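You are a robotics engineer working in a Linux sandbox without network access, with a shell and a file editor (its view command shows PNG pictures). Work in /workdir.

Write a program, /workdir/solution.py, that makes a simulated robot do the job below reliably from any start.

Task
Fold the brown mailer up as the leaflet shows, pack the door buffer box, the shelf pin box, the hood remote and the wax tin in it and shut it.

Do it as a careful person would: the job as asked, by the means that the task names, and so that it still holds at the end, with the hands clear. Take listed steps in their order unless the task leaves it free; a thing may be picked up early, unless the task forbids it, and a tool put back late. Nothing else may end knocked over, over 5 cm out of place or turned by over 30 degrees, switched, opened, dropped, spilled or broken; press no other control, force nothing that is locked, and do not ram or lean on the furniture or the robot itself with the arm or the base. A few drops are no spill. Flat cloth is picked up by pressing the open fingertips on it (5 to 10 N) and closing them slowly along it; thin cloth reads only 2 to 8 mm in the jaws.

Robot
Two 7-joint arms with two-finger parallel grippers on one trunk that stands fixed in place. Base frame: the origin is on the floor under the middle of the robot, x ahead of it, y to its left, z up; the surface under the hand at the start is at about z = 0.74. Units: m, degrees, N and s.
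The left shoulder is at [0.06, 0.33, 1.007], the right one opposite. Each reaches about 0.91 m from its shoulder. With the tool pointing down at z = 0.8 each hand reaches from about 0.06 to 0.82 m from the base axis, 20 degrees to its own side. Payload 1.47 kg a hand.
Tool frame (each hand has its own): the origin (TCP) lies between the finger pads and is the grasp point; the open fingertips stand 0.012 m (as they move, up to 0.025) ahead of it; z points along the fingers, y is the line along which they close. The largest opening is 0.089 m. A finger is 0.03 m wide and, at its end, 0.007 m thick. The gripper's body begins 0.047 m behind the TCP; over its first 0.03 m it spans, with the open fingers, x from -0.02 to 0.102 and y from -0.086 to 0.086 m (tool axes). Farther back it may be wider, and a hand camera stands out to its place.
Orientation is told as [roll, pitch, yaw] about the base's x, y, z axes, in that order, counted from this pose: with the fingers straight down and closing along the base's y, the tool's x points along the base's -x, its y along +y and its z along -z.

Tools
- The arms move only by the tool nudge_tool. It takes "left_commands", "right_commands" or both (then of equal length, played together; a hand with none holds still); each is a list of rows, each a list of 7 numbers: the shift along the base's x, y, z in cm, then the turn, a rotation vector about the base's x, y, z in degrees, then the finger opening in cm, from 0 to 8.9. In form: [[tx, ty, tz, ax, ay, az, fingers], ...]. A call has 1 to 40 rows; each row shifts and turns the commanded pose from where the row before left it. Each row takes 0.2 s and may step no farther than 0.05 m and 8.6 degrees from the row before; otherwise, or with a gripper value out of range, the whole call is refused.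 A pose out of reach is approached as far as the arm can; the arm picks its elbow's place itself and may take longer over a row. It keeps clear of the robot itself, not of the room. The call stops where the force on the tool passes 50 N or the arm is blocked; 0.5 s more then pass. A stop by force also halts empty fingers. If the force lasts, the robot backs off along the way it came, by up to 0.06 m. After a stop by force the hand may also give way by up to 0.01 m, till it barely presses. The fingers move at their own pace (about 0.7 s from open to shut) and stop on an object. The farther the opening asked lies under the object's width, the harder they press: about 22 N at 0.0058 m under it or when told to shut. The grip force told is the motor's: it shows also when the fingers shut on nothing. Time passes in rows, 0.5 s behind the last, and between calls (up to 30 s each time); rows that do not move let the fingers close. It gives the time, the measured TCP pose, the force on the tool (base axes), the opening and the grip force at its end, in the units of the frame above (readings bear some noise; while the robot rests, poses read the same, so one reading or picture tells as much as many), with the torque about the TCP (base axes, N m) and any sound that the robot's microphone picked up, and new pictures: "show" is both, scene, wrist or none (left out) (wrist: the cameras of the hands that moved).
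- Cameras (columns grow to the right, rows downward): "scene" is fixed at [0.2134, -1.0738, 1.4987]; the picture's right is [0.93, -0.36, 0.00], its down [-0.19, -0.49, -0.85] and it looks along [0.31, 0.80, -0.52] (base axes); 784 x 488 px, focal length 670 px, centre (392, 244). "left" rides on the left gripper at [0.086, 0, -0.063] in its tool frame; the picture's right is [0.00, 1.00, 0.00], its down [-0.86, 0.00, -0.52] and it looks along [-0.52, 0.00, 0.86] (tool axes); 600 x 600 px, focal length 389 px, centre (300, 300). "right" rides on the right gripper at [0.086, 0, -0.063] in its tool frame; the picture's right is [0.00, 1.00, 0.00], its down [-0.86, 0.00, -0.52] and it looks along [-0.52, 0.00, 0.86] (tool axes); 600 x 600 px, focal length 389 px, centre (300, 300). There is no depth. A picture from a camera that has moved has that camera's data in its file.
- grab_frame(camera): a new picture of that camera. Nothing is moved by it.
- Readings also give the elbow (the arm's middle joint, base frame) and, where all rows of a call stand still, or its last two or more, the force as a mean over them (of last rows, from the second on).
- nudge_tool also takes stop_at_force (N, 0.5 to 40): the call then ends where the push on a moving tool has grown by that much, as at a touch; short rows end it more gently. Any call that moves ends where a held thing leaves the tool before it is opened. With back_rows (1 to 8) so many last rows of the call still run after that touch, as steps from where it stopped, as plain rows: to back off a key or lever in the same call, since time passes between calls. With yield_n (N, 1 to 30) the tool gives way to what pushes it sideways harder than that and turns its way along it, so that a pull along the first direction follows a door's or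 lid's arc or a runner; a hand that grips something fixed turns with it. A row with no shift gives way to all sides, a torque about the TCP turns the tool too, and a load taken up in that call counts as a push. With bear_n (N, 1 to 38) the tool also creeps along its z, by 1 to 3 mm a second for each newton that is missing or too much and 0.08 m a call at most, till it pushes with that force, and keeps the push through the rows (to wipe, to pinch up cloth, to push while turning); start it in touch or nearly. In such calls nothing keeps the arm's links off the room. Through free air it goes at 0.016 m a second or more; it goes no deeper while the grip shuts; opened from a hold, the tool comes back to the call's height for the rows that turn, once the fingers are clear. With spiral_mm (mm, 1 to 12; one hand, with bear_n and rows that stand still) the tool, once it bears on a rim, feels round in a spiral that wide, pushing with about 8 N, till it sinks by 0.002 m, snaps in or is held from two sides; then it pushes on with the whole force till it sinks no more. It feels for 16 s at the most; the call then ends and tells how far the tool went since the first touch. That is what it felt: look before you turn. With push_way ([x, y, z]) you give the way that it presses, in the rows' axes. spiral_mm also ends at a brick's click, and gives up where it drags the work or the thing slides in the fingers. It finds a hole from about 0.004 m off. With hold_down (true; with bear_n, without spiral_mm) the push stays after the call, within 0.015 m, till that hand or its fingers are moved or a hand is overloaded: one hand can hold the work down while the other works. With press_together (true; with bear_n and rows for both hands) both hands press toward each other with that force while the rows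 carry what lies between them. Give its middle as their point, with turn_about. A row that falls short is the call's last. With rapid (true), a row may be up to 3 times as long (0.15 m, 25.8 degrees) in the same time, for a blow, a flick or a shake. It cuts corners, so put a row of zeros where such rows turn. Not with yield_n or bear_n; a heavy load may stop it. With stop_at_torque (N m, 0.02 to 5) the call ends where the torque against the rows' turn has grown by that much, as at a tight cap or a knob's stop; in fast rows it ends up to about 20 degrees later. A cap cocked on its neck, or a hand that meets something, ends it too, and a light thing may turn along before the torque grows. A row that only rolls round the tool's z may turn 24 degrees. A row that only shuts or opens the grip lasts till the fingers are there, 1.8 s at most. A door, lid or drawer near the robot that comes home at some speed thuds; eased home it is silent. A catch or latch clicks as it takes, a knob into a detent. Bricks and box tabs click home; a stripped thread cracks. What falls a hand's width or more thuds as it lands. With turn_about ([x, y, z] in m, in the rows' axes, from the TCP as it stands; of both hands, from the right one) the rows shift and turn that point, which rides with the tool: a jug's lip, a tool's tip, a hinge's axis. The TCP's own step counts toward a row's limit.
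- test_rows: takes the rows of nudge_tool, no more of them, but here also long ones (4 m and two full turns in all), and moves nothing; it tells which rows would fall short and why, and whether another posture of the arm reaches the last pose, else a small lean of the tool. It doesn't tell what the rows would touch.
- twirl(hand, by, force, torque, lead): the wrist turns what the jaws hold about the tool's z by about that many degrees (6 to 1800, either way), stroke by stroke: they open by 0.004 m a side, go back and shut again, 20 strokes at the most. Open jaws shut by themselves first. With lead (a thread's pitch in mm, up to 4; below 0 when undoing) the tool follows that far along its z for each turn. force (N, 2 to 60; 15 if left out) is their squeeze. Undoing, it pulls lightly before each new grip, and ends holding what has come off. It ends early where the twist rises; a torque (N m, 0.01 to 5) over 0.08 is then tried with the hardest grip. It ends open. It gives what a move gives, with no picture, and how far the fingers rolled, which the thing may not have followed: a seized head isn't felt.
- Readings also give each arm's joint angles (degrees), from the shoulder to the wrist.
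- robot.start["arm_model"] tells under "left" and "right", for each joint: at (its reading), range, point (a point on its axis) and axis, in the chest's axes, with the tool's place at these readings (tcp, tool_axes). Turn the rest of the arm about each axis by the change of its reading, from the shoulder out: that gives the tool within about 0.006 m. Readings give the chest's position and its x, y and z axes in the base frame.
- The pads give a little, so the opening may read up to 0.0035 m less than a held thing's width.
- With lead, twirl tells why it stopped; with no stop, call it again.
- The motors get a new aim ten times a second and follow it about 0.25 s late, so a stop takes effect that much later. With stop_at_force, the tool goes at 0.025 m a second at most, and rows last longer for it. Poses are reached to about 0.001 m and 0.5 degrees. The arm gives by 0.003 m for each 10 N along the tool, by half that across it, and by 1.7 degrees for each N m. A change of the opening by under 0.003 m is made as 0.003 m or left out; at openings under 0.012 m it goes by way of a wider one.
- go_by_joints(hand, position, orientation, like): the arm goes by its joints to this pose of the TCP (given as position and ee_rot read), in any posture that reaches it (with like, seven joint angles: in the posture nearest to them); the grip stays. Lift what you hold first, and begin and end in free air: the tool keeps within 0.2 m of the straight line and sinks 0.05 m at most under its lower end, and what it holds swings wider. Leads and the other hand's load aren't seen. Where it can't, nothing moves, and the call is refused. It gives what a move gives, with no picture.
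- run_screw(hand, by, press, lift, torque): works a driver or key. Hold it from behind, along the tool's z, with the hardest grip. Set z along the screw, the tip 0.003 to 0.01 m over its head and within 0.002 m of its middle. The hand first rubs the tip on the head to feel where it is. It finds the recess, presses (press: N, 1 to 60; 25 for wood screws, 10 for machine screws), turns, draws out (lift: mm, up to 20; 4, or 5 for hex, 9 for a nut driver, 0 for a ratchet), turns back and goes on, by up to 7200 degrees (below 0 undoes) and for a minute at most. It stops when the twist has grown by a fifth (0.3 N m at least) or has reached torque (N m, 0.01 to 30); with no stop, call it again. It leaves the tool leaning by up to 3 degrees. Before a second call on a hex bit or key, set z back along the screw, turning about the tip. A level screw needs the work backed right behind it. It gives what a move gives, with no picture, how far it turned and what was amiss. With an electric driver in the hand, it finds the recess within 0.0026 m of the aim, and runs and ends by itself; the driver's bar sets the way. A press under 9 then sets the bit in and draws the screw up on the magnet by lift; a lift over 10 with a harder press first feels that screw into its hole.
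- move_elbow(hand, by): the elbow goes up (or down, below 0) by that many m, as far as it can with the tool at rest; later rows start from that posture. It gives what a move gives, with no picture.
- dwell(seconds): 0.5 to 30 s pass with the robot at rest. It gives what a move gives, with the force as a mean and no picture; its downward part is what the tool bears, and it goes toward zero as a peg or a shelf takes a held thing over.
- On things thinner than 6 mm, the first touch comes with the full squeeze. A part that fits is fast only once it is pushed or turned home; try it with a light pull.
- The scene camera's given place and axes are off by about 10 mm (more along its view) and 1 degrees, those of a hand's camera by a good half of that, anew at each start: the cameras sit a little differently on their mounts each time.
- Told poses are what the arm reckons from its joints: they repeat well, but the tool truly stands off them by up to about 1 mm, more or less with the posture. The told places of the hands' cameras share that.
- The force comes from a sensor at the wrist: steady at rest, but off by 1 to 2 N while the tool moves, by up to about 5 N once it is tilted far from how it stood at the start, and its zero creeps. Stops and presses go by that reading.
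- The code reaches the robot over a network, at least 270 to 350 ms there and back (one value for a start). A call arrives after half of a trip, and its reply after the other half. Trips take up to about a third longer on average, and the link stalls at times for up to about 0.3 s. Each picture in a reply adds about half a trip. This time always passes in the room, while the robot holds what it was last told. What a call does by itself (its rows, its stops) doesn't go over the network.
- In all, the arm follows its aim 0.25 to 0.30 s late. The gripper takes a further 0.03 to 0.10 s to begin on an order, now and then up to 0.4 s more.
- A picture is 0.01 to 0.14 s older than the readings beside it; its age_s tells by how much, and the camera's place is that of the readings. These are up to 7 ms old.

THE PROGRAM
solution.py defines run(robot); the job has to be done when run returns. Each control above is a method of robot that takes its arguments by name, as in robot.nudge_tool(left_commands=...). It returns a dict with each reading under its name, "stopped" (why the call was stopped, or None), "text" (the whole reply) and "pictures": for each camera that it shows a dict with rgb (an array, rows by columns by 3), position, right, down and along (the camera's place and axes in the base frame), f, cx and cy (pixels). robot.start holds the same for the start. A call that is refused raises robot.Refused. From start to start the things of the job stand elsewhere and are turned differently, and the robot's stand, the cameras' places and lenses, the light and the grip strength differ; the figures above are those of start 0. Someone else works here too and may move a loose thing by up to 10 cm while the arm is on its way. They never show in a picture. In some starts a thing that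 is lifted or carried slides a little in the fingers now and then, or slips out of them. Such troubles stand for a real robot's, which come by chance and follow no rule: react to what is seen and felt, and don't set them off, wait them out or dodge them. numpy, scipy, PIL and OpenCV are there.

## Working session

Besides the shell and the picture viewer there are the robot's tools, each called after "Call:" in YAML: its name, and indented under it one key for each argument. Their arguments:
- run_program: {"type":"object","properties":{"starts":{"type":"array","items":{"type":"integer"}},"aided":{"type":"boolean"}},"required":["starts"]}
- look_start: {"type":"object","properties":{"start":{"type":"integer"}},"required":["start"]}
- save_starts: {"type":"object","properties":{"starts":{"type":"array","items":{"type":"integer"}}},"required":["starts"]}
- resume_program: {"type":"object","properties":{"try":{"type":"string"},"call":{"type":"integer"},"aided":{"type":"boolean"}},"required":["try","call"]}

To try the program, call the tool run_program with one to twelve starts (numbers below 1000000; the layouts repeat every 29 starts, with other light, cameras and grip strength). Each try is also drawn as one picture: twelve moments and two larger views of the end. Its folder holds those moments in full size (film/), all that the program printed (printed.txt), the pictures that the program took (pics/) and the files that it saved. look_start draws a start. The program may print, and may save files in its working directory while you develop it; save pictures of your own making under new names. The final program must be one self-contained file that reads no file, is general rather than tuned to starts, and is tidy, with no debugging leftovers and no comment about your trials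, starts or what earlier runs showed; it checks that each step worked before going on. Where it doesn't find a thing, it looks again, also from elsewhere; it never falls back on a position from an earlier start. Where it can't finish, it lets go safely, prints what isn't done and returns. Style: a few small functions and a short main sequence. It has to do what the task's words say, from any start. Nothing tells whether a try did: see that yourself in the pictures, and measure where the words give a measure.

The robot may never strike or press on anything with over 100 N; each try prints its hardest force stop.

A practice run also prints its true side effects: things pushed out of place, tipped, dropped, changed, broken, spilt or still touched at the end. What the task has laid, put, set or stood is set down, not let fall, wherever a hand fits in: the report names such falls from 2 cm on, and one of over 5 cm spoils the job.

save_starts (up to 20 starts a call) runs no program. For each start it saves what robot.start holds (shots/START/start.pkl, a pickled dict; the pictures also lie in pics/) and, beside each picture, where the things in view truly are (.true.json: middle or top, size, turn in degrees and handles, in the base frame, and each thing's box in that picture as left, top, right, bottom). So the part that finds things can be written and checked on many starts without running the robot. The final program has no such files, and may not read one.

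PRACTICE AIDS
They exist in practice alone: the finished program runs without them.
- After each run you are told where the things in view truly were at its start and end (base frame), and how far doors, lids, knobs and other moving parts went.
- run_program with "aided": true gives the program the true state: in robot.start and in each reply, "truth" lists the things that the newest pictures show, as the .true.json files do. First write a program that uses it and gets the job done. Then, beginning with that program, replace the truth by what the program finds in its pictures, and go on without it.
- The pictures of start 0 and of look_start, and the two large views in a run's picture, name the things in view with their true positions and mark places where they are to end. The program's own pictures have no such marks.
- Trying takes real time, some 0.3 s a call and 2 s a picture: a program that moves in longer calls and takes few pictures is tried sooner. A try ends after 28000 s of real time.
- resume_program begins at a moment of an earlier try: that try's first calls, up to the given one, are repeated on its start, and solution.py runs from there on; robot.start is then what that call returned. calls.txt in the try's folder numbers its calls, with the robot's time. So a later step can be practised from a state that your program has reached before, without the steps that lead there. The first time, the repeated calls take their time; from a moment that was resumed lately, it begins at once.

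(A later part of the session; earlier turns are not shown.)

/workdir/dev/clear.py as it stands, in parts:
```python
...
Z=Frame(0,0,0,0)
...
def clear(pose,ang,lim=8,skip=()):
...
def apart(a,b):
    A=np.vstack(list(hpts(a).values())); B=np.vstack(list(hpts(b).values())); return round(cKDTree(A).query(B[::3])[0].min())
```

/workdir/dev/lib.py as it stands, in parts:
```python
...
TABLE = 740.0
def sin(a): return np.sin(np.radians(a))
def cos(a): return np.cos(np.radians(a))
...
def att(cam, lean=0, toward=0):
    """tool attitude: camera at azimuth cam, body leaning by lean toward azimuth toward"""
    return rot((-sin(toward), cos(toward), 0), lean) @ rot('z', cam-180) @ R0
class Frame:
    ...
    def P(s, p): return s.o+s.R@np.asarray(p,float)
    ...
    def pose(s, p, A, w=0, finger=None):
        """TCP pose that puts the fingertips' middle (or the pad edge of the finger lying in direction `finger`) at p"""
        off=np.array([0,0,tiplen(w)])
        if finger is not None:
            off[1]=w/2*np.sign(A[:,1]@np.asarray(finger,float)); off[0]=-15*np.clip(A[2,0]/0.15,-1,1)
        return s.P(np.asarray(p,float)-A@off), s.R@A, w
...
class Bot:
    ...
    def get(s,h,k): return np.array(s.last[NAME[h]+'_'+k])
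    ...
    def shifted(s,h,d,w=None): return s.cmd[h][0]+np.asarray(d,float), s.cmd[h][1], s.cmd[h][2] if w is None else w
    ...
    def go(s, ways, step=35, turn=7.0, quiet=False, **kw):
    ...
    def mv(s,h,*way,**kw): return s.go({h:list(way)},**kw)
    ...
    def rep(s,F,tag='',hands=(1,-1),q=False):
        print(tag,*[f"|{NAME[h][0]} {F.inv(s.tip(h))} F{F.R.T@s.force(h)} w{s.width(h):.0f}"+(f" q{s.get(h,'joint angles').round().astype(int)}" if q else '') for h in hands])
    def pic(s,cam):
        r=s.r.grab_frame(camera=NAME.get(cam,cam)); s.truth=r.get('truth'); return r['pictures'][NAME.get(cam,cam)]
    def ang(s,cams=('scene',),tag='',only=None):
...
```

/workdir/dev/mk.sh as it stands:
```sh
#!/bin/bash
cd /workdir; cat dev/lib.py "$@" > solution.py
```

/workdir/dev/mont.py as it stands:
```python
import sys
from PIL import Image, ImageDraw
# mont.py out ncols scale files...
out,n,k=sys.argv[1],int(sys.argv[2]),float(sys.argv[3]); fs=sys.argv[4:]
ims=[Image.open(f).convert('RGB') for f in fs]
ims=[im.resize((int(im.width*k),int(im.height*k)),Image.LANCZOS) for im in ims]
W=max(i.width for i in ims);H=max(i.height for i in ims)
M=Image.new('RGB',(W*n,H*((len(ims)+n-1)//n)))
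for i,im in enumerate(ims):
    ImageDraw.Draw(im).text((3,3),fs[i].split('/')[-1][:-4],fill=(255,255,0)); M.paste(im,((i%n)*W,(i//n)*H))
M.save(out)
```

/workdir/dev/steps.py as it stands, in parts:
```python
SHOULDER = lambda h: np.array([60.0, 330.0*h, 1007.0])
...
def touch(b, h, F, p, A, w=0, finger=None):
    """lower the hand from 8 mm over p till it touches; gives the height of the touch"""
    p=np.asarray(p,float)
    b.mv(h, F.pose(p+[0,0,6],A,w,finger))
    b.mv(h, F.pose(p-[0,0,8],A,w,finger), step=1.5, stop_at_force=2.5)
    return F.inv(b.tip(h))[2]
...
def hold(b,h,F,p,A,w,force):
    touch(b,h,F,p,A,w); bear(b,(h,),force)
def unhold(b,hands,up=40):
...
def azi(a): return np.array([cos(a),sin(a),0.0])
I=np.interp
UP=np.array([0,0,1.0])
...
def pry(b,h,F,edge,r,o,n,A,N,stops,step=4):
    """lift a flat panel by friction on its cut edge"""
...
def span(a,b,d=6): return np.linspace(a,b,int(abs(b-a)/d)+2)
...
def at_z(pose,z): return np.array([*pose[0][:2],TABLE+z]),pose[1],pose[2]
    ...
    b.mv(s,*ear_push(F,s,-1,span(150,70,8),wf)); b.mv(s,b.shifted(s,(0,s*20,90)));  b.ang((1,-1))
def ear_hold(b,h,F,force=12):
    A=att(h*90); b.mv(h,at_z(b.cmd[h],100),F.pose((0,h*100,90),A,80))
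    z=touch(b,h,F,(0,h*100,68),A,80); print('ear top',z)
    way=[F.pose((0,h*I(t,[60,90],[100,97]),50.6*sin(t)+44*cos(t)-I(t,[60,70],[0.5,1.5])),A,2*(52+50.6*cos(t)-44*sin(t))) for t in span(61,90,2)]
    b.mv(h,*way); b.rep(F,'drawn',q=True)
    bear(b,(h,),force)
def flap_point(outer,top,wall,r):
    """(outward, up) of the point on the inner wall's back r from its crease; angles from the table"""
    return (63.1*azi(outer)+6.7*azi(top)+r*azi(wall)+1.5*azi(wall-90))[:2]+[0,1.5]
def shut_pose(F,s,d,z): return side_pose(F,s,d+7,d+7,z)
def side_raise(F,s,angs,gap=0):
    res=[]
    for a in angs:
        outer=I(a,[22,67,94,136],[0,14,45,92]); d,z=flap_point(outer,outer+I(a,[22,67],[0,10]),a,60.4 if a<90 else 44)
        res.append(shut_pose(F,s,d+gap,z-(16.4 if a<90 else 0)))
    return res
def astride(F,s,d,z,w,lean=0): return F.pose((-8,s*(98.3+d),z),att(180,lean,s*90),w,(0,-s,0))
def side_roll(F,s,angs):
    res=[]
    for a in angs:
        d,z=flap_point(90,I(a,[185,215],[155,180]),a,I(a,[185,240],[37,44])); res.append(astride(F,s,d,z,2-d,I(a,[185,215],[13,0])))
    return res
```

Call:
resume_program:
  try: "runs/037_start9"
  call: 186
  aided: true

```text
start 9: the program ran to its end; ended at 415 s after 29 calls; force stops 0; side effects: wb box left front ear is still touched; wb box left back ear is still touched; picture: runs/038_start9/film.png
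truly, at the start (base frame, m): brown mailer middle [0.575, 0.005, 0.741], turned -93.0 degrees; door buffer box middle [0.558, -0.285, 0.748], turned -85.0 degrees; brown mailer inside top [0.579, 0.005, 0.743], turned -93.0 degrees; shelf pin box middle [0.52, 0.307, 0.749], turned -121.0 degrees; hood remote middle [0.719, -0.296, 0.748], turned -163.0 degrees; wax tin middle [0.716, 0.243, 0.749], turned 23.0 degrees; brown mailer right front ear middle [0.479, -0.111, 0.741], turned to -0.0 degrees (shut 90.0, open 0.0); brown mailer right inner wall middle [0.564, -0.194, 0.741], turned to 0.0 degrees (shut 90.0, open 0.0); brown mailer right wall top middle [0.566, -0.16, 0.741], turned to 0.0 degrees (shut 90.0, open 0.0); brown mailer left front ear middle [0.493, 0.131, 0.741], turned to -0.0 degrees (shut 90.0, open 0.0); brown mailer right outer wall middle [0.568, -0.125, 0.741], turned to -0.0 degrees (shut 90.0, open 0.0); brown mailer left inner wall middle [0.587, 0.204, 0.741], turned to 0.0 degrees (shut 90.0, open 0.0); brown mailer left wall top middle [0.585, 0.169, 0.741], turned to 0.0 degrees (shut 90.0, open 0.0); brown mailer left outer wall middle [0.583, 0.135, 0.741], turned to -0.0 degrees (shut 90.0, open 0.0); brown mailer right back ear middle [0.657, -0.121, 0.741], turned to 0.0 degrees (shut 90.0, open 0.0); brown mailer front wall middle [0.485, 0.01, 0.741], turned to 0.0 degrees (shut 90.0, open 0.0)
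truly, at the end (base frame, m): brown mailer middle [0.512, -0.007, 0.741], turned -90.0 degrees; door buffer box middle [0.558, -0.285, 0.748], turned -85.0 degrees; brown mailer inside top [0.516, -0.007, 0.743], turned -90.0 degrees; shelf pin box middle [0.52, 0.307, 0.749], turned -121.0 degrees; hood remote middle [0.719, -0.296, 0.748], turned -163.0 degrees; wax tin middle [0.716, 0.243, 0.749], turned 23.0 degrees; brown mailer left back ear middle [0.548, 0.096, 0.773], turned to 71.1 degrees (shut 90.0, open 0.0); brown mailer left front ear middle [0.475, 0.097, 0.774], turned to 69.4 degrees (shut 90.0, open 0.0); brown mailer right inner wall middle [0.512, -0.117, 0.813], turned to 42.9 degrees (shut 90.0, open 0.0); brown mailer left lid wing middle [0.578, 0.103, 0.862], turned to 0.0 degrees (shut 90.0, open 0.0); brown mailer left outer wall middle [0.512, 0.123, 0.742], turned to 0.5 degrees (shut 90.0, open 0.0); brown mailer right lid wing middle [0.577, -0.118, 0.862], turned to 1.4 degrees (shut 90.0, open 0.0); brown mailer left wall top middle [0.513, 0.158, 0.742], turned to -0.0 degrees (shut 90.0, open 0.0); brown mailer right wall top middle [0.512, -0.144, 0.794], turned to 55.3 degrees (shut 90.0, open 0.0); brown mailer right front ear middle [0.476, -0.105, 0.774], turned to 82.8 degrees (shut 90.0, open 0.0); brown mailer lid middle [0.578, -0.007, 0.862], turned to -0.5 degrees (shut 90.0, open 0.0)
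truly, parts that move: brown mailer right front ear turns from 90 (shut) to 0 (open) degrees: -0 at the start, -0 to 91 on the way, 82.8 at the end; brown mailer right inner wall turns from 90 (shut) to 0 (open) degrees: 0 at the start, 0 to 76.6 on the way, 42.9 at the end; brown mailer right wall top turns from 90 (shut) to 0 (open) degrees: 0 at the start, 0 to 97.6 on the way, 55.3 at the end; brown mailer left front ear turns from 90 (shut) to 0 (open) degrees: -0 at the start, -0 to 83 on the way, 69.4 at the end; brown mailer right outer wall turns from 90 (shut) to 0 (open) degrees: -0 at the start, -0 to 90.5 on the way, 88.5 at the end; brown mailer left inner wall turns from 90 (shut) to 0 (open) degrees: 0 at the start, 0 to 0.1 on the way, 0.1 at the end; brown mailer left wall top turns from 90 (shut) to 0 (open) degrees: 0 at the start, -0.1 to 0 on the way, -0 at the end; brown mailer left outer wall turns from 90 (shut) to 0 (open) degrees: -0 at the start, -0 to 0.5 on the way, 0.5 at the end
eased |r [ -7.6 -89.9  67.4] F[-0.4 -1.   4.8] w0
 bw=87 fw=85 rbe=90 rfe=90 riw=25 row=90 rwt=76 (F(511.0,5.0,-0.3), 0, 0.741)
p |r [  -8.5 -103.3   69.8] F[-0.2 -0.5  0.2] w70
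 bw=87 fw=85 rbe=87 rfe=86 riw=33 row=71 rwt=72 (F(511.0,5.0,-0.3), 0, 0.741)
p |r [  -8.3 -102.4   60.7] F[-0.9 -0.2  0.5] w70
 bw=87 fw=85 rbe=87 rfe=86 riw=33 row=69 rwt=74 (F(511.0,5.0,-0.3), 0, 0.741)
p |r [ -8.7 -77.3  60.1] F[-0.3 -1.2  0. ] w44
 bw=87 fw=85 rbe=90 rfe=90 riw=31 row=90 rwt=64 (F(511.0,5.0,-0.6), 0, 0.742)
215 |r [ -8.4 -79.4  42.2] F[-0.5 -0.3  1.1] w44
 bw=87 fw=85 rfe=89 riw=38 row=88 rwt=88 (F(511.0,5.0,-0.6), 0, 0.741)
250 |r [ -8.2 -87.5  24.8] F[-0.6  0.5  2.4] w24
 bw=87 fw=86 rfe=90 riw=62 row=90 rwt=98 (F(511.0,5.0,-0.6), 0, 0.741)
270 |r [ -7.9 -91.5  24.2] F[-2.2  3.   7.8] w21
 bw=87 fw=86 rfe=89 riw=75 row=89 rwt=90 (F(511.0,2.0,-0.3), 0, 0.741)
squeezed |l [ 0.7 96.6 53.2] F[-0.4  0.8  4. ] w22 |r [ -7.8 -92.1  24.2] F[-0.6  3.1  7. ] w20
 bw=87 fw=86 rfe=89 riw=77 row=89 rwt=88 (F(511.0,2.0,-0.3), 0, 0.741)
 bw=87 fw=85 lbe=71 lfe=69 rfe=83 riw=43 rlwi=1 rwt=55 (F(512.0,-7.0,-0.2), 0, 0.741)
```

```bash
cd /workdir; tail -30 runs/038_start9/calls.txt | head -18; sed -i 's/I(a,\[185,240\],\[37,44\])/I(a,[185,215,245],[37,44,55])/' dev/steps.py
cat > dev/e.py <<'EOF'
def run(robot):
    b=Bot(robot); F=Frame(511,4.5,-0.5); s=-1; only=('row','rwt','riw','fw','bw','rfe','rbe')
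    b.mv(s,*side_roll(F,s,span(220,245,6)),step=12); b.rep(F,245,(s,)); b.ang((1,-1),only=only)
    for w in (26,20,14,0,0):
        b.mv(s,astride(F,s,2-max(w,10)+(5 if w==0 else 0),14.5,w),(None,None,w)); b.rep(F,w,(s,)); print(b.last['right_finger_force']); b.ang((1,-1),only=only)
    b.mv(s,(None,None,30)); b.mv(s,b.shifted(s,(0,0,100))); b.ang((1,-1,'scene'))
EOF
dev/mk.sh dev/steps.py dev/e.py
```

```text
186 386.3 s nudge_tool
187 387.8 s nudge_tool
188 388.1 s grab_frame
189 388.6 s grab_frame
190 391.2 s nudge_tool
191 391.6 s grab_frame
192 392.1 s grab_frame
193 394.1 s nudge_tool
194 394.5 s grab_frame
195 395.0 s grab_frame
196 397.6 s nudge_tool
197 397.9 s grab_frame
198 398.4 s grab_frame
199 400.6 s nudge_tool
200 401.0 s grab_frame
201 401.4 s grab_frame
202 403.9 s nudge_tool
203 404.2 s grab_frame
```

Call:
resume_program:
  try: "runs/038_start9"
  call: 198
  aided: true

```text
start 9: the program ran to its end; ended at 419 s after 23 calls; force stops 0; side effects: wb box left front ear is still touched; wb box left back ear is still touched; picture: runs/039_start9/film.png
truly, at the start (base frame, m): brown mailer middle [0.575, 0.005, 0.741], turned -93.0 degrees; door buffer box middle [0.558, -0.285, 0.748], turned -85.0 degrees; brown mailer inside top [0.579, 0.005, 0.743], turned -93.0 degrees; shelf pin box middle [0.52, 0.307, 0.749], turned -121.0 degrees; hood remote middle [0.719, -0.296, 0.748], turned -163.0 degrees; wax tin middle [0.716, 0.243, 0.749], turned 23.0 degrees; brown mailer right front ear middle [0.479, -0.111, 0.741], turned to -0.0 degrees (shut 90.0, open 0.0); brown mailer right inner wall middle [0.564, -0.194, 0.741], turned to 0.0 degrees (shut 90.0, open 0.0); brown mailer right wall top middle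 [0.566, -0.16, 0.741], turned to 0.0 degrees (shut 90.0, open 0.0); brown mailer left front ear middle [0.493, 0.131, 0.741], turned to -0.0 degrees (shut 90.0, open 0.0); brown mailer right outer wall middle [0.568, -0.125, 0.741], turned to -0.0 degrees (shut 90.0, open 0.0); brown mailer left inner wall middle [0.587, 0.204, 0.741], turned to 0.0 degrees (shut 90.0, open 0.0); brown mailer left wall top middle [0.585, 0.169, 0.741], turned to 0.0 degrees (shut 90.0, open 0.0); brown mailer left outer wall middle [0.583, 0.135, 0.741], turned to -0.0 degrees (shut 90.0, open 0.0); brown mailer right back ear middle [0.657, -0.121, 0.741], turned to 0.0 degrees (shut 90.0, open 0.0); brown mailer front wall middle [0.485, 0.01, 0.741], turned to 0.0 degrees (shut 90.0, open 0.0)
truly, at the end (base frame, m): brown mailer middle [0.511, 0.004, 0.741], turned -91.0 degrees; door buffer box middle [0.558, -0.285, 0.748], turned -85.0 degrees; brown mailer inside top [0.515, 0.004, 0.743], turned -91.0 degrees; shelf pin box middle [0.52, 0.307, 0.749], turned -121.0 degrees; hood remote middle [0.719, -0.296, 0.748], turned -163.0 degrees; wax tin middle [0.716, 0.243, 0.749], turned 23.0 degrees; brown mailer left back ear middle [0.547, 0.103, 0.773], turned to 80.5 degrees (shut 90.0, open 0.0); brown mailer left front ear middle [0.476, 0.103, 0.774], turned to 80.7 degrees (shut 90.0, open 0.0); brown mailer right wall top middle [0.51, -0.091, 0.805], turned to 77.3 degrees (shut 90.0, open 0.0); brown mailer right lid wing middle [0.574, -0.107, 0.863], turned to 1.4 degrees (shut 90.0, open 0.0); brown mailer left lid wing middle [0.577, 0.113, 0.863], turned to 0.0 degrees (shut 90.0, open 0.0); brown mailer left outer wall middle [0.513, 0.134, 0.742], turned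 to 0.2 degrees (shut 90.0, open 0.0); brown mailer left wall top middle [0.513, 0.169, 0.742], turned to -0.1 degrees (shut 90.0, open 0.0); brown mailer right inner wall middle [0.51, -0.088, 0.775], turned to 101.9 degrees (shut 90.0, open 0.0); brown mailer right outer wall middle [0.51, -0.095, 0.773], turned to 89.7 degrees (shut 90.0, open 0.0); brown mailer right front ear middle [0.475, -0.091, 0.774], turned to 89.5 degrees (shut 90.0, open 0.0)
truly, parts that move: brown mailer right front ear turns from 90 (shut) to 0 (open) degrees: -0 at the start, -0 to 90.4 on the way, 89.5 at the end; brown mailer right inner wall turns from 90 (shut) to 0 (open) degrees: 0 at the start, 0 to 108.1 on the way, 101.9 at the end; brown mailer right wall top turns from 90 (shut) to 0 (open) degrees: 0 at the start, 0 to 96.6 on the way, 77.3 at the end; brown mailer left front ear turns from 90 (shut) to 0 (open) degrees: -0 at the start, -0 to 83.1 on the way, 80.7 at the end; brown mailer right outer wall turns from 90 (shut) to 0 (open) degrees: -0 at the start, -0 to 90.4 on the way, 89.7 at the end; brown mailer left inner wall turns from 90 (shut) to 0 (open) degrees: 0 at the start, 0 to 0 on the way, 0 at the end; brown mailer left wall top turns from 90 (shut) to 0 (open) degrees: 0 at the start, -0.1 to 0 on the way, -0.1 at the end; brown mailer left outer wall turns from 90 (shut) to 0 (open) degrees: -0 at the start, -0 to 0.3 on the way, 0.2 at the end
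245 |r [ -7.5 -83.   16. ] F[-0.3  0.7  1.3] w33
 bw=87 fw=85 rfe=90 riw=57 row=90 rwt=97 (F(511.0,5.0,-0.6), 0, 0.741)
26 |r [ -7.7 -88.2  14.4] F[-0.4  0.5  0.5] w28
1.1
 bw=88 fw=85 rfe=89 riw=67 row=89 rwt=95 (F(511.0,5.0,-0.6), 0, 0.742)
20 |r [ -8.1 -90.1  15.1] F[-0.7  1.4  0.5] w22
7.1
 bw=88 fw=85 rfe=89 riw=79 row=89 rwt=86 (F(511.0,3.0,-0.6), 0, 0.742)
14 |r [ -7.6 -92.1  15. ] F[0.1 1.9 2.2] w18
12.7
 bw=88 fw=85 rfe=89 riw=95 row=89 rwt=76 (F(511.0,4.0,-0.3), 0, 0.741)
0 |r [ -7.8 -95.8  15.2] F[ 0.9 -0.3  2.8] w9
22.5
 bw=88 fw=85 rfe=90 riw=108 row=90 rwt=72 (F(511.0,4.0,-0.6), 0, 0.741)
0 |r [ -8.  -95.8  15.1] F[ 1.1 -1.4  2.9] w9
22.4
 bw=88 fw=85 rfe=90 riw=108 row=90 rwt=72 (F(511.0,4.0,-0.6), 0, 0.741)
 bw=88 fw=85 l=-1 lbe=80 lfe=81 rfe=90 riw=102 rlwi=1 row=90 rwt=77 (F(511.0,4.0,-0.6), 0, 0.741)
```

```bash
cd /workdir; tail -3 runs/039_start9/calls.txt; cat > dev/e.py <<'EOF'
def run(robot):
    b=Bot(robot); F=Frame(511,4,-0.6); s=-1; only=('row','rwt','riw','fw','bw','rfe','rbe')
    unhold(b,(1,),60); b.ang((1,-1),only=only)
    b.mv(s,shut_pose(F,s,-10,90))
    for z in (66,62,58,54,50,46):
        p=shut_pose(F,s,-10,z); b.mv(s,(p[0]-[0.45*max(0,66-z),0,0],*p[1:]),step=6); b.rep(F,z,(s,)); b.ang((1,-1),only=only)
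    print(b.last['text'], [k for k in b.last])
    b.mv(s,shut_pose(F,s,-10,68),shut_pose(F,s,-10,130),step=12); b.ang((1,-1,'scene'))
EOF
dev/mk.sh dev/steps.py dev/e.py
```

```text
219 417.7 s grab_frame
220 418.2 s grab_frame
221 418.8 s grab_frame
```

Call:
resume_program:
  try: "runs/039_start9"
  call: 221
  aided: true

```text
start 9: the program ran to its end; ended at 443 s after 27 calls; force stops 0; side effects: none; picture: runs/040_start9/film.png
truly, at the start (base frame, m): brown mailer middle [0.575, 0.005, 0.741], turned -93.0 degrees; door buffer box middle [0.558, -0.285, 0.748], turned -85.0 degrees; brown mailer inside top [0.579, 0.005, 0.743], turned -93.0 degrees; shelf pin box middle [0.52, 0.307, 0.749], turned -121.0 degrees; hood remote middle [0.719, -0.296, 0.748], turned -163.0 degrees; wax tin middle [0.716, 0.243, 0.749], turned 23.0 degrees; brown mailer right front ear middle [0.479, -0.111, 0.741], turned to -0.0 degrees (shut 90.0, open 0.0); brown mailer right inner wall middle [0.564, -0.194, 0.741], turned to 0.0 degrees (shut 90.0, open 0.0); brown mailer right wall top middle [0.566, -0.16, 0.741], turned to 0.0 degrees (shut 90.0, open 0.0); brown mailer left front ear middle [0.493, 0.131, 0.741], turned to -0.0 degrees (shut 90.0, open 0.0); brown mailer right outer wall middle [0.568, -0.125, 0.741], turned to -0.0 degrees (shut 90.0, open 0.0); brown mailer left inner wall middle [0.587, 0.204, 0.741], turned to 0.0 degrees (shut 90.0, open 0.0); brown mailer left wall top middle [0.585, 0.169, 0.741], turned to 0.0 degrees (shut 90.0, open 0.0); brown mailer left outer wall middle [0.583, 0.135, 0.741], turned to -0.0 degrees (shut 90.0, open 0.0); brown mailer right back ear middle [0.657, -0.121, 0.741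], turned to 0.0 degrees (shut 90.0, open 0.0); brown mailer front wall middle [0.485, 0.01, 0.741], turned to 0.0 degrees (shut 90.0, open 0.0)
truly, at the end (base frame, m): brown mailer middle [0.509, 0.003, 0.741], turned -91.0 degrees; door buffer box middle [0.558, -0.285, 0.748], turned -85.0 degrees; brown mailer inside top [0.513, 0.003, 0.743], turned -91.0 degrees; shelf pin box middle [0.52, 0.307, 0.749], turned -121.0 degrees; hood remote middle [0.719, -0.296, 0.748], turned -163.0 degrees; wax tin middle [0.716, 0.243, 0.749], turned 23.0 degrees; brown mailer left lid wing middle [0.576, 0.113, 0.862], turned to 0.0 degrees (shut 90.0, open 0.0); brown mailer right lid wing middle [0.572, -0.108, 0.863], turned to 1.3 degrees (shut 90.0, open 0.0); brown mailer right wall top middle [0.508, -0.092, 0.804], turned to 92.8 degrees (shut 90.0, open 0.0); brown mailer left back ear middle [0.545, 0.102, 0.773], turned to 80.7 degrees (shut 90.0, open 0.0); brown mailer left front ear middle [0.476, 0.103, 0.773], turned to 80.6 degrees (shut 90.0, open 0.0); brown mailer lid middle [0.574, 0.003, 0.862], turned to -0.8 degrees (shut 90.0, open 0.0); brown mailer right outer wall middle [0.508, -0.095, 0.773], turned to 89.6 degrees (shut 90.0, open 0.0); brown mailer right inner wall middle [0.508, -0.088, 0.773], turned to 86.5 degrees (shut 90.0, open 0.0); brown mailer right front ear middle [0.474, -0.091, 0.773], turned to 89.5 degrees (shut 90.0, open 0.0); brown mailer tuck flap middle [0.579, 0.002, 0.947], turned to 0.0 degrees (shut 90.0, open 0.0)
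truly, parts that move: brown mailer right front ear turns from 90 (shut) to 0 (open) degrees: -0 at the start, -0 to 90.1 on the way, 89.5 at the end; brown mailer right inner wall turns from 90 (shut) to 0 (open) degrees: 0 at the start, 0 to 108.1 on the way, 86.5 at the end; brown mailer right wall top turns from 90 (shut) to 0 (open) degrees: 0 at the start, 0 to 96.6 on the way, 92.8 at the end; brown mailer left front ear turns from 90 (shut) to 0 (open) degrees: -0 at the start, -0 to 83.1 on the way, 80.6 at the end; brown mailer right outer wall turns from 90 (shut) to 0 (open) degrees: -0 at the start, -0 to 90.4 on the way, 89.6 at the end; brown mailer left inner wall turns from 90 (shut) to 0 (open) degrees: 0 at the start, 0 to 0 on the way, 0 at the end; brown mailer left wall top turns from 90 (shut) to 0 (open) degrees: 0 at the start, -0.1 to 0 on the way, -0.1 at the end; brown mailer left outer wall turns from 90 (shut) to 0 (open) degrees: -0 at the start, -0 to 0.3 on the way, 0.2 at the end
eased |l [512.6 101.1  53.6] F[-0.1 -0.1  0.7] w20
 bw=88 fw=83 rfe=90 riw=102 row=90 rwt=78 (F(511.0,4.0,-1.0), 0, 0.741)
66 |r [ -7.1 -95.3  67.4] F[ 0.1 -0.8  1.8] w0
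 bw=87 fw=83 rfe=90 riw=101 row=90 rwt=78 (F(511.0,4.0,-1.0), 0, 0.741)
62 |r [ -7.6 -95.1  66.9] F[ 0.5 -1.1  7.2] w0
 bw=88 fw=87 rfe=90 riw=99 row=90 rwt=80 (F(511.0,4.0,-1.0), 0, 0.741)
58 |r [ -7.5 -94.3  66.5] F[ 1.7 -0.4 13.3] w0
 bw=88 fw=87 rfe=90 riw=99 row=90 rwt=80 (F(511.0,4.0,-1.0), 0, 0.741)
54 |r [ -7.5 -94.   65.9] F[ 2.7 -1.  19.3] w0
 bw=88 fw=87 rfe=90 riw=93 row=90 rwt=87 (F(511.0,4.0,-1.0), 0, 0.741)
50 |r [ -7.4 -93.9  65.6] F[ 2.8 -2.4 25. ] w0
 bw=88 fw=87 rfe=90 riw=90 row=90 rwt=91 (F(511.0,4.0,-1.0), 0, 0.741)
46 |r [ -7.5 -93.8  65.4] F[ 2.  -4.4 32.6] w0
 bw=88 fw=87 rfe=90 riw=86 row=90 rwt=94 (F(511.0,4.0,-1.0), 0, 0.741)
t: 437.7
left_position: [0.5122, 0.1004, 0.8781]
left_ee_rot: [-0.1, 0.1, -90.7]
left_contact_force: [-0.2, -0.3, -0.6]
left_wrist_torque: [0.04, -0.03, -0.01]
left_width: 0.02
left_finger_force: 0.1
left_joint angles: [16.6, 13.3, 10.9, 115.9, -3.3, 51.2, 118.5]
left_elbow: [0.1699, 0.2872, 1.2799]
right_position: [0.5022, -0.0898, 0.8298]
right_ee_rot: [0.2, -0.8, -0.7]
right_contact_force: [2.0, -4.4, 32.6]
right_wrist_torque: [-0.04, 0.21, 0.05]
right_width: 0.0
right_finger_force: 19.2
right_joint angles: [-12.0, 22.2, 42.5, 119.6, -21.6, 44.9, -135.5]
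right_elbow: [0.211, -0.3263, 1.2641]
right joints allow a turn about the tool's z of: [330.0, -60.0]
chest position: [-0.0005, 0.0, 1.0071]
chest axes: [[1.0, 0.0, 0.0005], [0.0, 1.0, 0.0], [-0.0005, 0.0, 1.0]] ['stopped', 'text', 't', 'left_position', 'left_ee_rot', 'left_contact_force', 'left_wrist_torque', 'left_width', 'left_finger_force', 'left_joint angles', 'left_elbow', 'right_position', 'right_ee_rot', 'right_contact_force', 'right_wrist_torque', 'right_width', 'right_finger_force', 'right_joint angles', 'right_elbow', "right joints allow a turn about the tool's z of", 'chest position', 'chest axes', 'truth', 'pictures']
 bw=88 fw=87 l=-1 lbe=81 lfe=81 rfe=90 riw=86 rlwi=1 row=90 rwt=93 (F(509.0,3.0,-1.0), 0, 0.741)
```

```bash
cd /workdir; ls runs/040_start9/pics | tail -6; cd runs/040_start9/pics; python /workdir/dev/mont.py /workdir/dev/v.png 3 0.9 $(ls *.png | tail -3)
```

```text
299_left.json
299_left.png
300_right.json
300_right.png
301_scene.json
301_scene.png
```

View /workdir/dev/v.png

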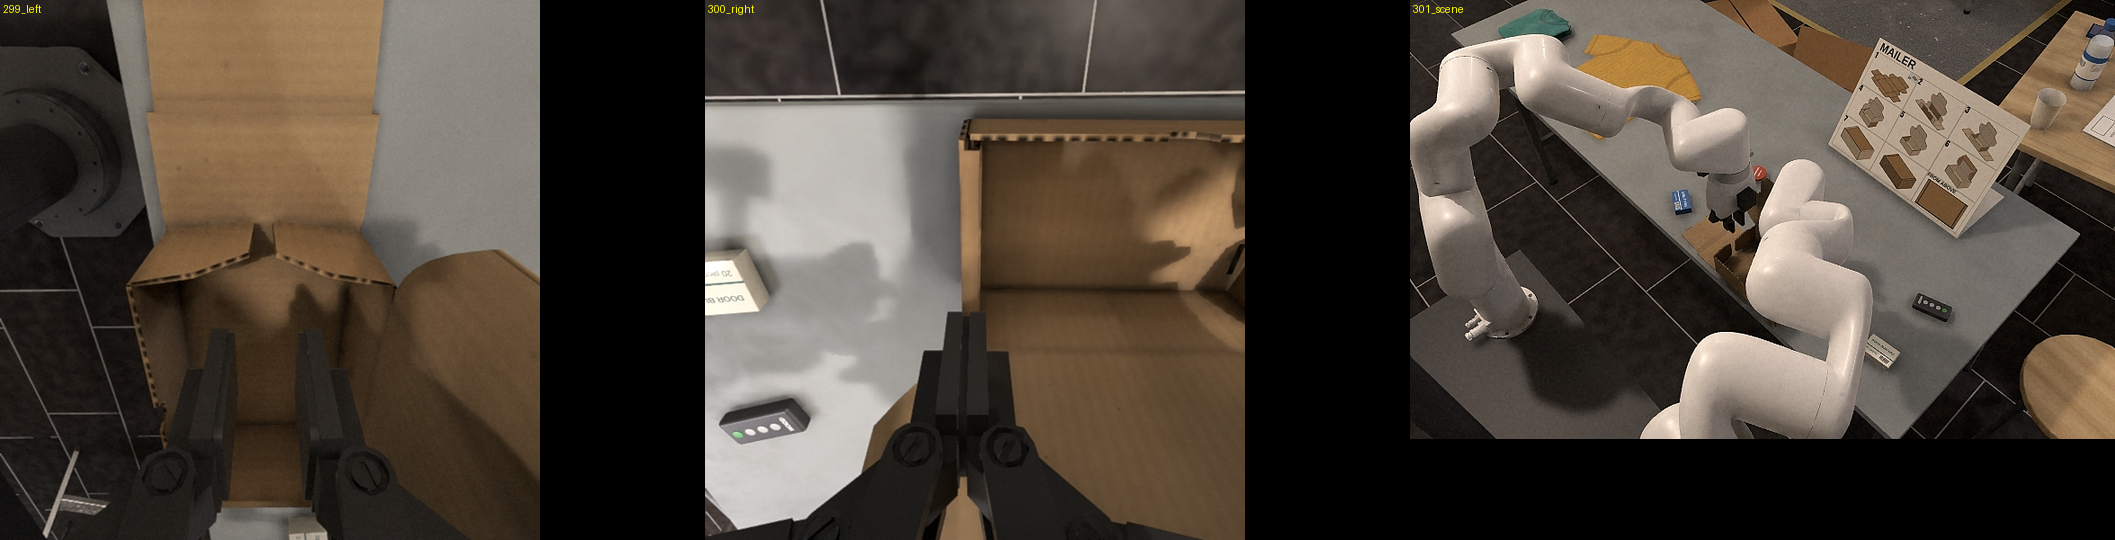

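```bash
cd /workdir
cat > dev/t.py <<'EOF'
from clear import *
exec(open('steps.py').read())
base=dict(fw=87,bw=87,rbe=90,rfe=90,lbe=85,lfe=85,row=90,rwt=90,riw=90)
for v,lean,w in ((35,22,40),(38,20,40),(42,17,40),(30,25,30),(35,25,0)):
    H=Z.pose((-5,-v,3),att(-90,lean,-90),w); print('holder',v,lean,w,clear(H,base,8))
    print([apart(H,p) for p in side_raise(Z,1,[94,136])+[shut_pose(Z,1,-17,63),astride(Z,1,-30,70,70)]+side_roll(Z,1,[185,215,245])])
EOF
cd dev; python t.py; tail -2 ../runs/040_start9/calls.txt
```

```text
holder 35 22 40 {'tip+/base': -1, 'tip-/base': 0, 'fin+/fw': 1, 'body/rwt': 7, 'body/riw': 7, 'tip+/z': -3, 'tip-/z': -3}
[134, 61, 64, 56, 57, 46, 55]
holder 38 20 40 {'tip+/base': -1, 'tip-/base': 0, 'fin+/fw': 1, 'body/rwt': 7, 'body/riw': 7, 'tip+/z': -2, 'tip-/z': -2}
[133, 59, 63, 54, 56, 44, 54]
holder 42 17 40 {'tip+/base': -1, 'tip-/base': 0, 'fin+/fw': 1, 'body/rwt': 8, 'body/riw': 8, 'tip+/z': -1, 'tip-/z': -1}
[131, 55, 61, 52, 54, 42, 52]
holder 30 25 30 {'tip+/base': -1, 'tip-/base': 0, 'fin+/fw': 6, 'body/rwt': 7, 'body/riw': 7, 'tip+/z': -3, 'tip-/z': -3}
[135, 63, 66, 57, 59, 48, 57]
holder 35 25 0 {'tip+/base': -1, 'tip-/base': 0, 'body/rfe': 8, 'body/rbe': 8, 'body/rwt': 3, 'body/riw': 3, 'tip+/z': -3, 'tip-/z': -3}
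[140, 68, 70, 62, 64, 52, 62]
247 442.1 s grab_frame
248 442.7 s grab_frame
```

```bash
cd /workdir; python - <<'EOF'
s=open('dev/steps.py').read()
i=s.index('def ear_hold'); j=s.index('def flap_point')
s=s[:i]+'''def ear_draw(b,h,F):
    A=att(h*90); b.mv(h,at_z(b.cmd[h],100),F.pose((0,h*100,90),A,80))
    z=touch(b,h,F,(0,h*100,68),A,80); print('ear top',z)
    way=[F.pose((0,h*I(t,[60,90],[100,97]),50.6*sin(t)+44*cos(t)-I(t,[60,70],[0.5,1.5])),A,2*(52+50.6*cos(t)-44*sin(t))) for t in span(63,87,3)]
    b.mv(h,*way); b.rep(F,'drawn',q=True)
'''+s[j:]
s+='''def roll_of(b,h,F):
    x=F.R.T@b.cmd[h][1][:,0]; return (-h*np.degrees(np.arctan2(x[1],x[0]))+145)%360-145
def park(b,F,cams,w=None):
    """hands up and out beside the box, then their cameras swung to these azimuths"""
    ways={}
    for h in cams:
        m=roll_of(b,h,F); z=max(b.cmd[h][0][2]-TABLE,130)
        ways[h]=[at_z(b.cmd[h],z),(F.P((-50,h*245,z)),F.R@att(-h*m),None),(F.P((-50,h*245,130)),None,w)]
    b.go(ways)
    b.go({h:[(None,F.R@att(-h*m),None) for m in span(roll_of(b,h,F),(-h*c+145)%360-145,20)] for h,c in cams.items()},turn=22)
def pressed(b,h,pose,depth):
    out=(pose[0]-SHOULDER(h))*[1,1,0]; return pose[0]-UP*depth-0.45*depth*out/np.linalg.norm(out),pose[1],pose[2]
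def fold_side(b,F,s,first):
    AH=att(-s*90,24,-s*90); n=azi(s*90); AP=att(180,6,s*90); H=(0,-s*35,6); k='rl'[s>0]; only=(k+'ow',k+'wt',k+'iw','fw','bw')
    park(b,F,{s:180,-s:-s*90})
    b.go({-s:[F.pose((*H[:2],110),AH,30),F.pose((*H[:2],30),AH,30)],s:[F.pose((0,s*240,100),AP,60,n),F.pose((0,s*240,40),AP,60,n)]})
    hold(b,-s,F,H,AH,30,24); b.rep(F,'held',q=True)
    a=pry(b,s,F,(0,s*228.5),63,n,n,AP,7.5,(15,30,45,62),3); b.ang((1,-1),only=only)
    if a<60: return False
    p0=side_raise(F,s,[22],10)[0]
    b.mv(s,at_z(p0,b.cmd[s][0][2]-TABLE),p0)
    b.mv(s,*side_raise(F,s,span(22,136,4)),step=12); b.rep(F,'raised',(s,)); b.ang((1,-1),only=only)
    b.mv(s,shut_pose(F,s,90,100),shut_pose(F,s,90,79)); unhold(b,(-s,),90)
    if first: ear_draw(b,-s,F)
    else: b.mv(-s,F.pose((0,-s*95,90),att(-s*90))); hold(b,-s,F,(0,-s*95,66),att(-s*90),0,10)
    b.mv(s,*[shut_pose(F,s,d,z) for d,z in ((-2,79),(-8,75),(-14,70),(-16,66))],step=5)
    b.mv(s,pressed(b,s,shut_pose(F,s,-19,66),11),step=3); b.rep(F,'ironed'); b.ang((1,-1),only=only)
    b.mv(s,shut_pose(F,s,-15,65),step=6)
    b.mv(s,astride(F,s,-30,70,70),astride(F,s,-30,69,70,13),*side_roll(F,s,span(185,245,6)),step=6,turn=4); b.rep(F,245); b.ang((1,-1),only=only)
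    b.mv(s,astride(F,s,-18,14.5,20),astride(F,s,-12,14.5,14),astride(F,s,-3,14.5,0),step=3); b.mv(s,(None,None,0)); b.rep(F,'squeezed'); b.ang((1,-1),only=only)
    b.mv(s,(None,None,24)); b.mv(s,b.shifted(s,(0,0,70)),shut_pose(F,s,-10,80),shut_pose(F,s,-10,67))
    b.mv(s,pressed(b,s,shut_pose(F,s,-10,66),18),step=4); b.rep(F,'pressed'); b.mv(s,shut_pose(F,s,-10,68),shut_pose(F,s,-10,110),step=8)
    unhold(b,(-s,),50); b.ang((1,-1))
'''
open('dev/steps.py','w').write(s)
EOF
cat > dev/e.py <<'EOF'
def run(robot):
    b=Bot(robot); F=Frame(509,3,-1.0)
    fold_side(b,F,1,False); park(b,F,{1:90,-1:-90},89); b.ang((1,-1,'scene'))
EOF
dev/mk.sh dev/steps.py dev/e.py
```

```text
(no output)
```

Call:
resume_program:
  try: "runs/040_start9"
  call: 248
  aided: true

```text
start 9: the program ran to its end; ended at 546 s after 55 calls; force stops 0; side effects: none; picture: runs/041_start9/film.png
truly, at the start (base frame, m): brown mailer middle [0.575, 0.005, 0.741], turned -93.0 degrees; door buffer box middle [0.558, -0.285, 0.748], turned -85.0 degrees; brown mailer inside top [0.579, 0.005, 0.743], turned -93.0 degrees; shelf pin box middle [0.52, 0.307, 0.749], turned -121.0 degrees; hood remote middle [0.719, -0.296, 0.748], turned -163.0 degrees; wax tin middle [0.716, 0.243, 0.749], turned 23.0 degrees; brown mailer right front ear middle [0.479, -0.111, 0.741], turned to -0.0 degrees (shut 90.0, open 0.0); brown mailer right inner wall middle [0.564, -0.194, 0.741], turned to 0.0 degrees (shut 90.0, open 0.0); brown mailer right wall top middle [0.566, -0.16, 0.741], turned to 0.0 degrees (shut 90.0, open 0.0); brown mailer left front ear middle [0.493, 0.131, 0.741], turned to -0.0 degrees (shut 90.0, open 0.0); brown mailer right outer wall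 middle [0.568, -0.125, 0.741], turned to -0.0 degrees (shut 90.0, open 0.0); brown mailer left inner wall middle [0.587, 0.204, 0.741], turned to 0.0 degrees (shut 90.0, open 0.0); brown mailer left wall top middle [0.585, 0.169, 0.741], turned to 0.0 degrees (shut 90.0, open 0.0); brown mailer left outer wall middle [0.583, 0.135, 0.741], turned to -0.0 degrees (shut 90.0, open 0.0); brown mailer right back ear middle [0.657, -0.121, 0.741], turned to 0.0 degrees (shut 90.0, open 0.0); brown mailer front wall middle [0.485, 0.01, 0.741], turned to 0.0 degrees (shut 90.0, open 0.0)
truly, at the end (base frame, m): brown mailer middle [0.513, -0.001, 0.741], turned -90.0 degrees; door buffer box middle [0.558, -0.285, 0.748], turned -85.0 degrees; brown mailer inside top [0.517, -0.001, 0.743], turned -90.0 degrees; shelf pin box middle [0.52, 0.307, 0.749], turned -121.0 degrees; hood remote middle [0.719, -0.296, 0.748], turned -163.0 degrees; wax tin middle [0.716, 0.243, 0.749], turned 23.0 degrees; brown mailer right wall top middle [0.512, -0.096, 0.804], turned to 92.9 degrees (shut 90.0, open 0.0); brown mailer left wall top middle [0.514, 0.095, 0.805], turned to 80.6 degrees (shut 90.0, open 0.0); brown mailer right lid wing middle [0.573, -0.111, 0.863], turned to 1.3 degrees (shut 90.0, open 0.0); brown mailer right front ear middle [0.479, -0.095, 0.772], turned to 89.5 degrees (shut 90.0, open 0.0); brown mailer left lid wing middle [0.575, 0.109, 0.863], turned to 0.0 degrees (shut 90.0, open 0.0); brown mailer right outer wall middle [0.512, -0.099, 0.773], turned to 89.6 degrees (shut 90.0, open 0.0); brown mailer left front ear middle [0.48, 0.095, 0.772], turned to 89.5 degrees (shut 90.0, open 0.0); brown mailer left outer wall middle [0.514, 0.098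, 0.773], turned to 89.6 degrees (shut 90.0, open 0.0); brown mailer right inner wall middle [0.512, -0.092, 0.773], turned to 86.5 degrees (shut 90.0, open 0.0); brown mailer left inner wall middle [0.513, 0.091, 0.775], turned to 98.6 degrees (shut 90.0, open 0.0)
truly, parts that move: brown mailer right front ear turns from 90 (shut) to 0 (open) degrees: -0 at the start, -0 to 90.1 on the way, 89.5 at the end; brown mailer right inner wall turns from 90 (shut) to 0 (open) degrees: 0 at the start, 0 to 102 on the way, 86.5 at the end; brown mailer right wall top turns from 90 (shut) to 0 (open) degrees: 0 at the start, 0 to 93.9 on the way, 92.9 at the end; brown mailer left front ear turns from 90 (shut) to 0 (open) degrees: -0 at the start, -0 to 90.1 on the way, 89.5 at the end; brown mailer right outer wall turns from 90 (shut) to 0 (open) degrees: -0 at the start, -0 to 90.4 on the way, 89.6 at the end; brown mailer left inner wall turns from 90 (shut) to 0 (open) degrees: 0 at the start, 0 to 108 on the way, 98.6 at the end; brown mailer left wall top turns from 90 (shut) to 0 (open) degrees: 0 at the start, -0.5 to 98.2 on the way, 80.6 at the end; brown mailer left outer wall turns from 90 (shut) to 0 (open) degrees: -0 at the start, -0 to 90.4 on the way, 89.6 at the end
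held |l [ -0.8 210.1  43.2] F[-0.1 -0.2 -0.5] w60 q[   8   14    4  130    8   35 -175] |r [  0.4 -34.9   9.3] F[ 3.8  3.4 24.2] w32 q[-21  38  48 124 -12  21 120]
catch 2 [-0. -9. -1.] [-0.8  8.5  2.6] [ 0.9 -2.7 -0.4]
 pry 15 9.0 [ 0.2  7.7 -1.5]
 pry 30 8.9 [-0.8  7.9 -2.6]
 pry 45 8.6 [-1.8  9.2 -3.2]
 pry 62 7.5 [-1.7  8.4 -2.6]
 bw=87 fw=86 liw=20 low=0 lwt=0 (F(512.0,0.0,0.7), 0, 0.741)
raised |l [ -5.8  71.4 102.3] F[-0.7  0.2  0.6] w0
 bw=87 fw=86 liw=41 low=87 lwt=9 (F(512.0,-1.0,0.6), 0, 0.741)
  > stopped in row 3 (right hand): the held thing left the tool; the commanded pose is now the measured one
eased |r [508.1 -34.1   9.3] F[-0.8 -0.3  0.8] w30
ironed |l [-5.  87.4 65.7] F[ 3.2  0.1 14.8] w0 |r [ -0.9 -95.5  65.7] F[0.5 0.2 9.3] w0
 bw=87 fw=87 liw=24 low=90 lwt=90 (F(512.0,-2.0,0.3), 0, 0.741)
245 |l [-6.8 84.1 14.5] F[-0.5 -1.7  1.5] w34 |r [ -1.  -95.5  65.7] F[0.  0.  9.7] w0
 bw=88 fw=87 liw=61 low=89 lwt=98 (F(512.0,-2.0,0.6), 0, 0.741)
squeezed |l [-5.4 93.5 15.6] F[ 1.4 -4.9  3.2] w10 |r [ -1.8 -93.1  65.7] F[-0.9  2.4 10.4] w0
 bw=88 fw=87 liw=108 low=90 lwt=72 (F(513.0,1.0,-0.3), 0, 0.741)
  > heard: click, click
pressed |l [-6.8 95.6 65.2] F[-1.1  0.5 28.4] w0 |r [ -1.5 -93.8  65.9] F[-0.5  0.9 10.8] w0
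eased |r [506.5 -92.6  66. ] F[-0.1 -0.7  0.5] w0
 bw=89 fw=89 lbe=90 lfe=90 liw=99 low=90 lwt=81 riw=86 rlwi=1 row=90 rwt=93 (F(513.0,-1.0,-0.3), 0, 0.741)
 bw=89 fw=89 lfe=90 liw=99 low=90 lwt=81 rbe=90 rfe=90 riw=86 rlwi=1 row=90 rwt=93 (F(513.0,-1.0,-0.3), 0, 0.741)
```

```bash
cd /workdir; tail -2 runs/041_start9/calls.txt; ls runs/041_start9; grep -rl heard runs/*/printed.txt; python - <<'EOF'
s=open('dev/lib.py').read()
s=s.replace("s.truth=r.get('truth'); return","s.truth=r.get('truth'); ('heard' in r['text']) and print(r['text']); return")
open('dev/lib.py','w').write(s)
EOF
cat > dev/e.py <<'EOF'
def run(robot):
    b=Bot(robot); F=Frame(513,-1,-0.3)
    for s in (-1,1):
        A=att(s*90); P=lambda z:F.pose((0,s*95,z),A)
        b.mv(s,P(130),P(75),P(67))
        for d in (6,12,16,20,24):
            b.mv(s,pressed(b,s,P(66),d),step=4); b.rep(F,d,(s,)); b.ang((s,),only=('rwt','riw','lwt','liw','fw','bw'))
        b.mv(s,P(68),P(130),step=8); b.ang((1,-1)); park(b,F,{s:s*90})
    print(robot.grab_frame(camera='scene')['text'])
EOF
dev/mk.sh dev/steps.py dev/e.py
```

```text
302 545.5 s grab_frame
303 546.0 s grab_frame
calls.txt
film
film.png
pics
printed.txt
solution.py
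runs/041_start9/printed.txt
```

Call:
resume_program:
  try: "runs/041_start9"
  call: 303
  aided: true

```text
start 9: the program ran to its end; ended at 586 s after 33 calls; force stops 0; side effects: none; picture: runs/042_start9/film.png
truly, at the start (base frame, m): brown mailer middle [0.575, 0.005, 0.741], turned -93.0 degrees; door buffer box middle [0.558, -0.285, 0.748], turned -85.0 degrees; brown mailer inside top [0.579, 0.005, 0.743], turned -93.0 degrees; shelf pin box middle [0.52, 0.307, 0.749], turned -121.0 degrees; hood remote middle [0.719, -0.296, 0.748], turned -163.0 degrees; wax tin middle [0.716, 0.243, 0.749], turned 23.0 degrees; brown mailer right front ear middle [0.479, -0.111, 0.741], turned to -0.0 degrees (shut 90.0, open 0.0); brown mailer right inner wall middle [0.564, -0.194, 0.741], turned to 0.0 degrees (shut 90.0, open 0.0); brown mailer right wall top middle [0.566, -0.16, 0.741], turned to 0.0 degrees (shut 90.0, open 0.0); brown mailer left front ear middle [0.493, 0.131, 0.741], turned to -0.0 degrees (shut 90.0, open 0.0); brown mailer right outer wall middle [0.568, -0.125, 0.741], turned to -0.0 degrees (shut 90.0, open 0.0); brown mailer left inner wall middle [0.587, 0.204, 0.741], turned to 0.0 degrees (shut 90.0, open 0.0); brown mailer left wall top middle [0.585, 0.169, 0.741], turned to 0.0 degrees (shut 90.0, open 0.0); brown mailer left outer wall middle [0.583, 0.135, 0.741], turned to -0.0 degrees (shut 90.0, open 0.0); brown mailer right back ear middle [0.657, -0.121, 0.741], turned to 0.0 degrees (shut 90.0, open 0.0); brown mailer front wall middle [0.485, 0.01, 0.741], turned to 0.0 degrees (shut 90.0, open 0.0)
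truly, at the end (base frame, m): brown mailer middle [0.512, 0.0, 0.741], turned -90.0 degrees; door buffer box middle [0.558, -0.285, 0.748], turned -85.0 degrees; brown mailer inside top [0.516, 0.0, 0.743], turned -90.0 degrees; shelf pin box middle [0.52, 0.307, 0.749], turned -121.0 degrees; hood remote middle [0.719, -0.296, 0.748], turned -163.0 degrees; wax tin middle [0.716, 0.243, 0.749], turned 23.0 degrees; brown mailer left wall top middle [0.513, 0.095, 0.804], turned to 91.5 degrees (shut 90.0, open 0.0); brown mailer right wall top middle [0.511, -0.095, 0.804], turned to 92.9 degrees (shut 90.0, open 0.0); brown mailer left lid wing middle [0.574, 0.11, 0.863], turned to 0.0 degrees (shut 90.0, open 0.0); brown mailer right lid wing middle [0.572, -0.111, 0.863], turned to 1.3 degrees (shut 90.0, open 0.0); brown mailer left front ear middle [0.479, 0.095, 0.772], turned to 89.5 degrees (shut 90.0, open 0.0); brown mailer right front ear middle [0.478, -0.095, 0.772], turned to 89.5 degrees (shut 90.0, open 0.0); brown mailer left outer wall middle [0.513, 0.099, 0.773], turned to 89.6 degrees (shut 90.0, open 0.0); brown mailer right outer wall middle [0.511, -0.098, 0.773], turned to 89.6 degrees (shut 90.0, open 0.0); brown mailer left inner wall middle [0.513, 0.091, 0.773], turned to 87.8 degrees (shut 90.0, open 0.0); brown mailer right inner wall middle [0.511, -0.091, 0.773], turned to 86.5 degrees (shut 90.0, open 0.0)
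truly, parts that move: brown mailer right front ear turns from 90 (shut) to 0 (open) degrees: -0 at the start, -0 to 89.7 on the way, 89.5 at the end; brown mailer right inner wall turns from 90 (shut) to 0 (open) degrees: 0 at the start, 0 to 86.5 on the way, 86.5 at the end; brown mailer right wall top turns from 90 (shut) to 0 (open) degrees: 0 at the start, 0 to 93.9 on the way, 92.9 at the end; brown mailer left front ear turns from 90 (shut) to 0 (open) degrees: -0 at the start, -0 to 90.1 on the way, 89.5 at the end; brown mailer right outer wall turns from 90 (shut) to 0 (open) degrees: -0 at the start, -0 to 90.4 on the way, 89.6 at the end; brown mailer left inner wall turns from 90 (shut) to 0 (open) degrees: 0 at the start, 0 to 108 on the way, 87.8 at the end; brown mailer left wall top turns from 90 (shut) to 0 (open) degrees: 0 at the start, -0.5 to 98.2 on the way, 91.5 at the end; brown mailer left outer wall turns from 90 (shut) to 0 (open) degrees: -0 at the start, -0 to 90.4 on the way, 89.6 at the end
6 |r [  0.2 -94.1  65.8] F[-0.9 -1.   9.8] w0
 bw=89 fw=89 lwt=81 riw=86 rwt=93 (F(513.0,-1.0,0.0), 0, 0.741)
12 |r [  0.2 -94.   65.6] F[-0.5 -0.4 17.9] w0
 bw=89 fw=89 lwt=81 riw=86 rwt=93 (F(513.0,-1.0,0.0), 0, 0.741)
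16 |r [  0.3 -93.8  65.5] F[ 0.8 -0.6 24.4] w0
 bw=89 fw=89 lwt=81 riw=86 rwt=93 (F(513.0,-1.0,0.0), 0, 0.741)
20 |r [  0.2 -93.9  65.4] F[-0.1 -0.6 30.8] w0
 bw=89 fw=89 lwt=81 riw=86 rwt=93 (F(513.0,-1.0,0.0), 0, 0.741)
24 |r [  0.1 -93.9  65.1] F[-1.3 -2.4 38.4] w0
 bw=89 fw=89 lwt=81 riw=86 rwt=94 (F(513.0,-1.0,0.0), 0, 0.741)
 bw=89 fw=89 l=-1 rbe=90 rfe=90 riw=86 rlwi=1 row=90 rwt=93 (F(513.0,-1.0,0.0), 0, 0.741)
6 |l [ 0.1 94.6 66.4] F[-0.7 -0.3  9.2] w0
 bw=89 fw=89 liw=98 lwt=81 (F(513.0,-1.0,0.0), 0, 0.741)
12 |l [ 0.  93.8 65.6] F[-0.9 -0.3 16.6] w0
 bw=89 fw=89 liw=93 lwt=87 (F(513.0,-1.0,0.0), 0, 0.741)
16 |l [ 0.  94.3 65.4] F[-0.7 -0.3 21.6] w0
 bw=89 fw=89 liw=91 lwt=89 (F(513.0,-1.0,0.0), 0, 0.742)
20 |l [ 0.1 93.8 65.3] F[ 0.  -0.6 27.3] w0
 bw=89 fw=89 liw=90 lwt=91 (F(513.0,-1.0,0.0), 0, 0.741)
24 |l [ 0.2 93.8 65.2] F[-0.6 -0.7 33.2] w0
 bw=89 fw=89 liw=88 lwt=92 (F(513.0,-1.0,0.0), 0, 0.742)
 bw=89 fw=89 l=-1 lbe=90 lfe=90 liw=88 low=90 lwt=92 rwt=93 (F(512.0,0.0,0.0), 0, 0.741)
taken
```

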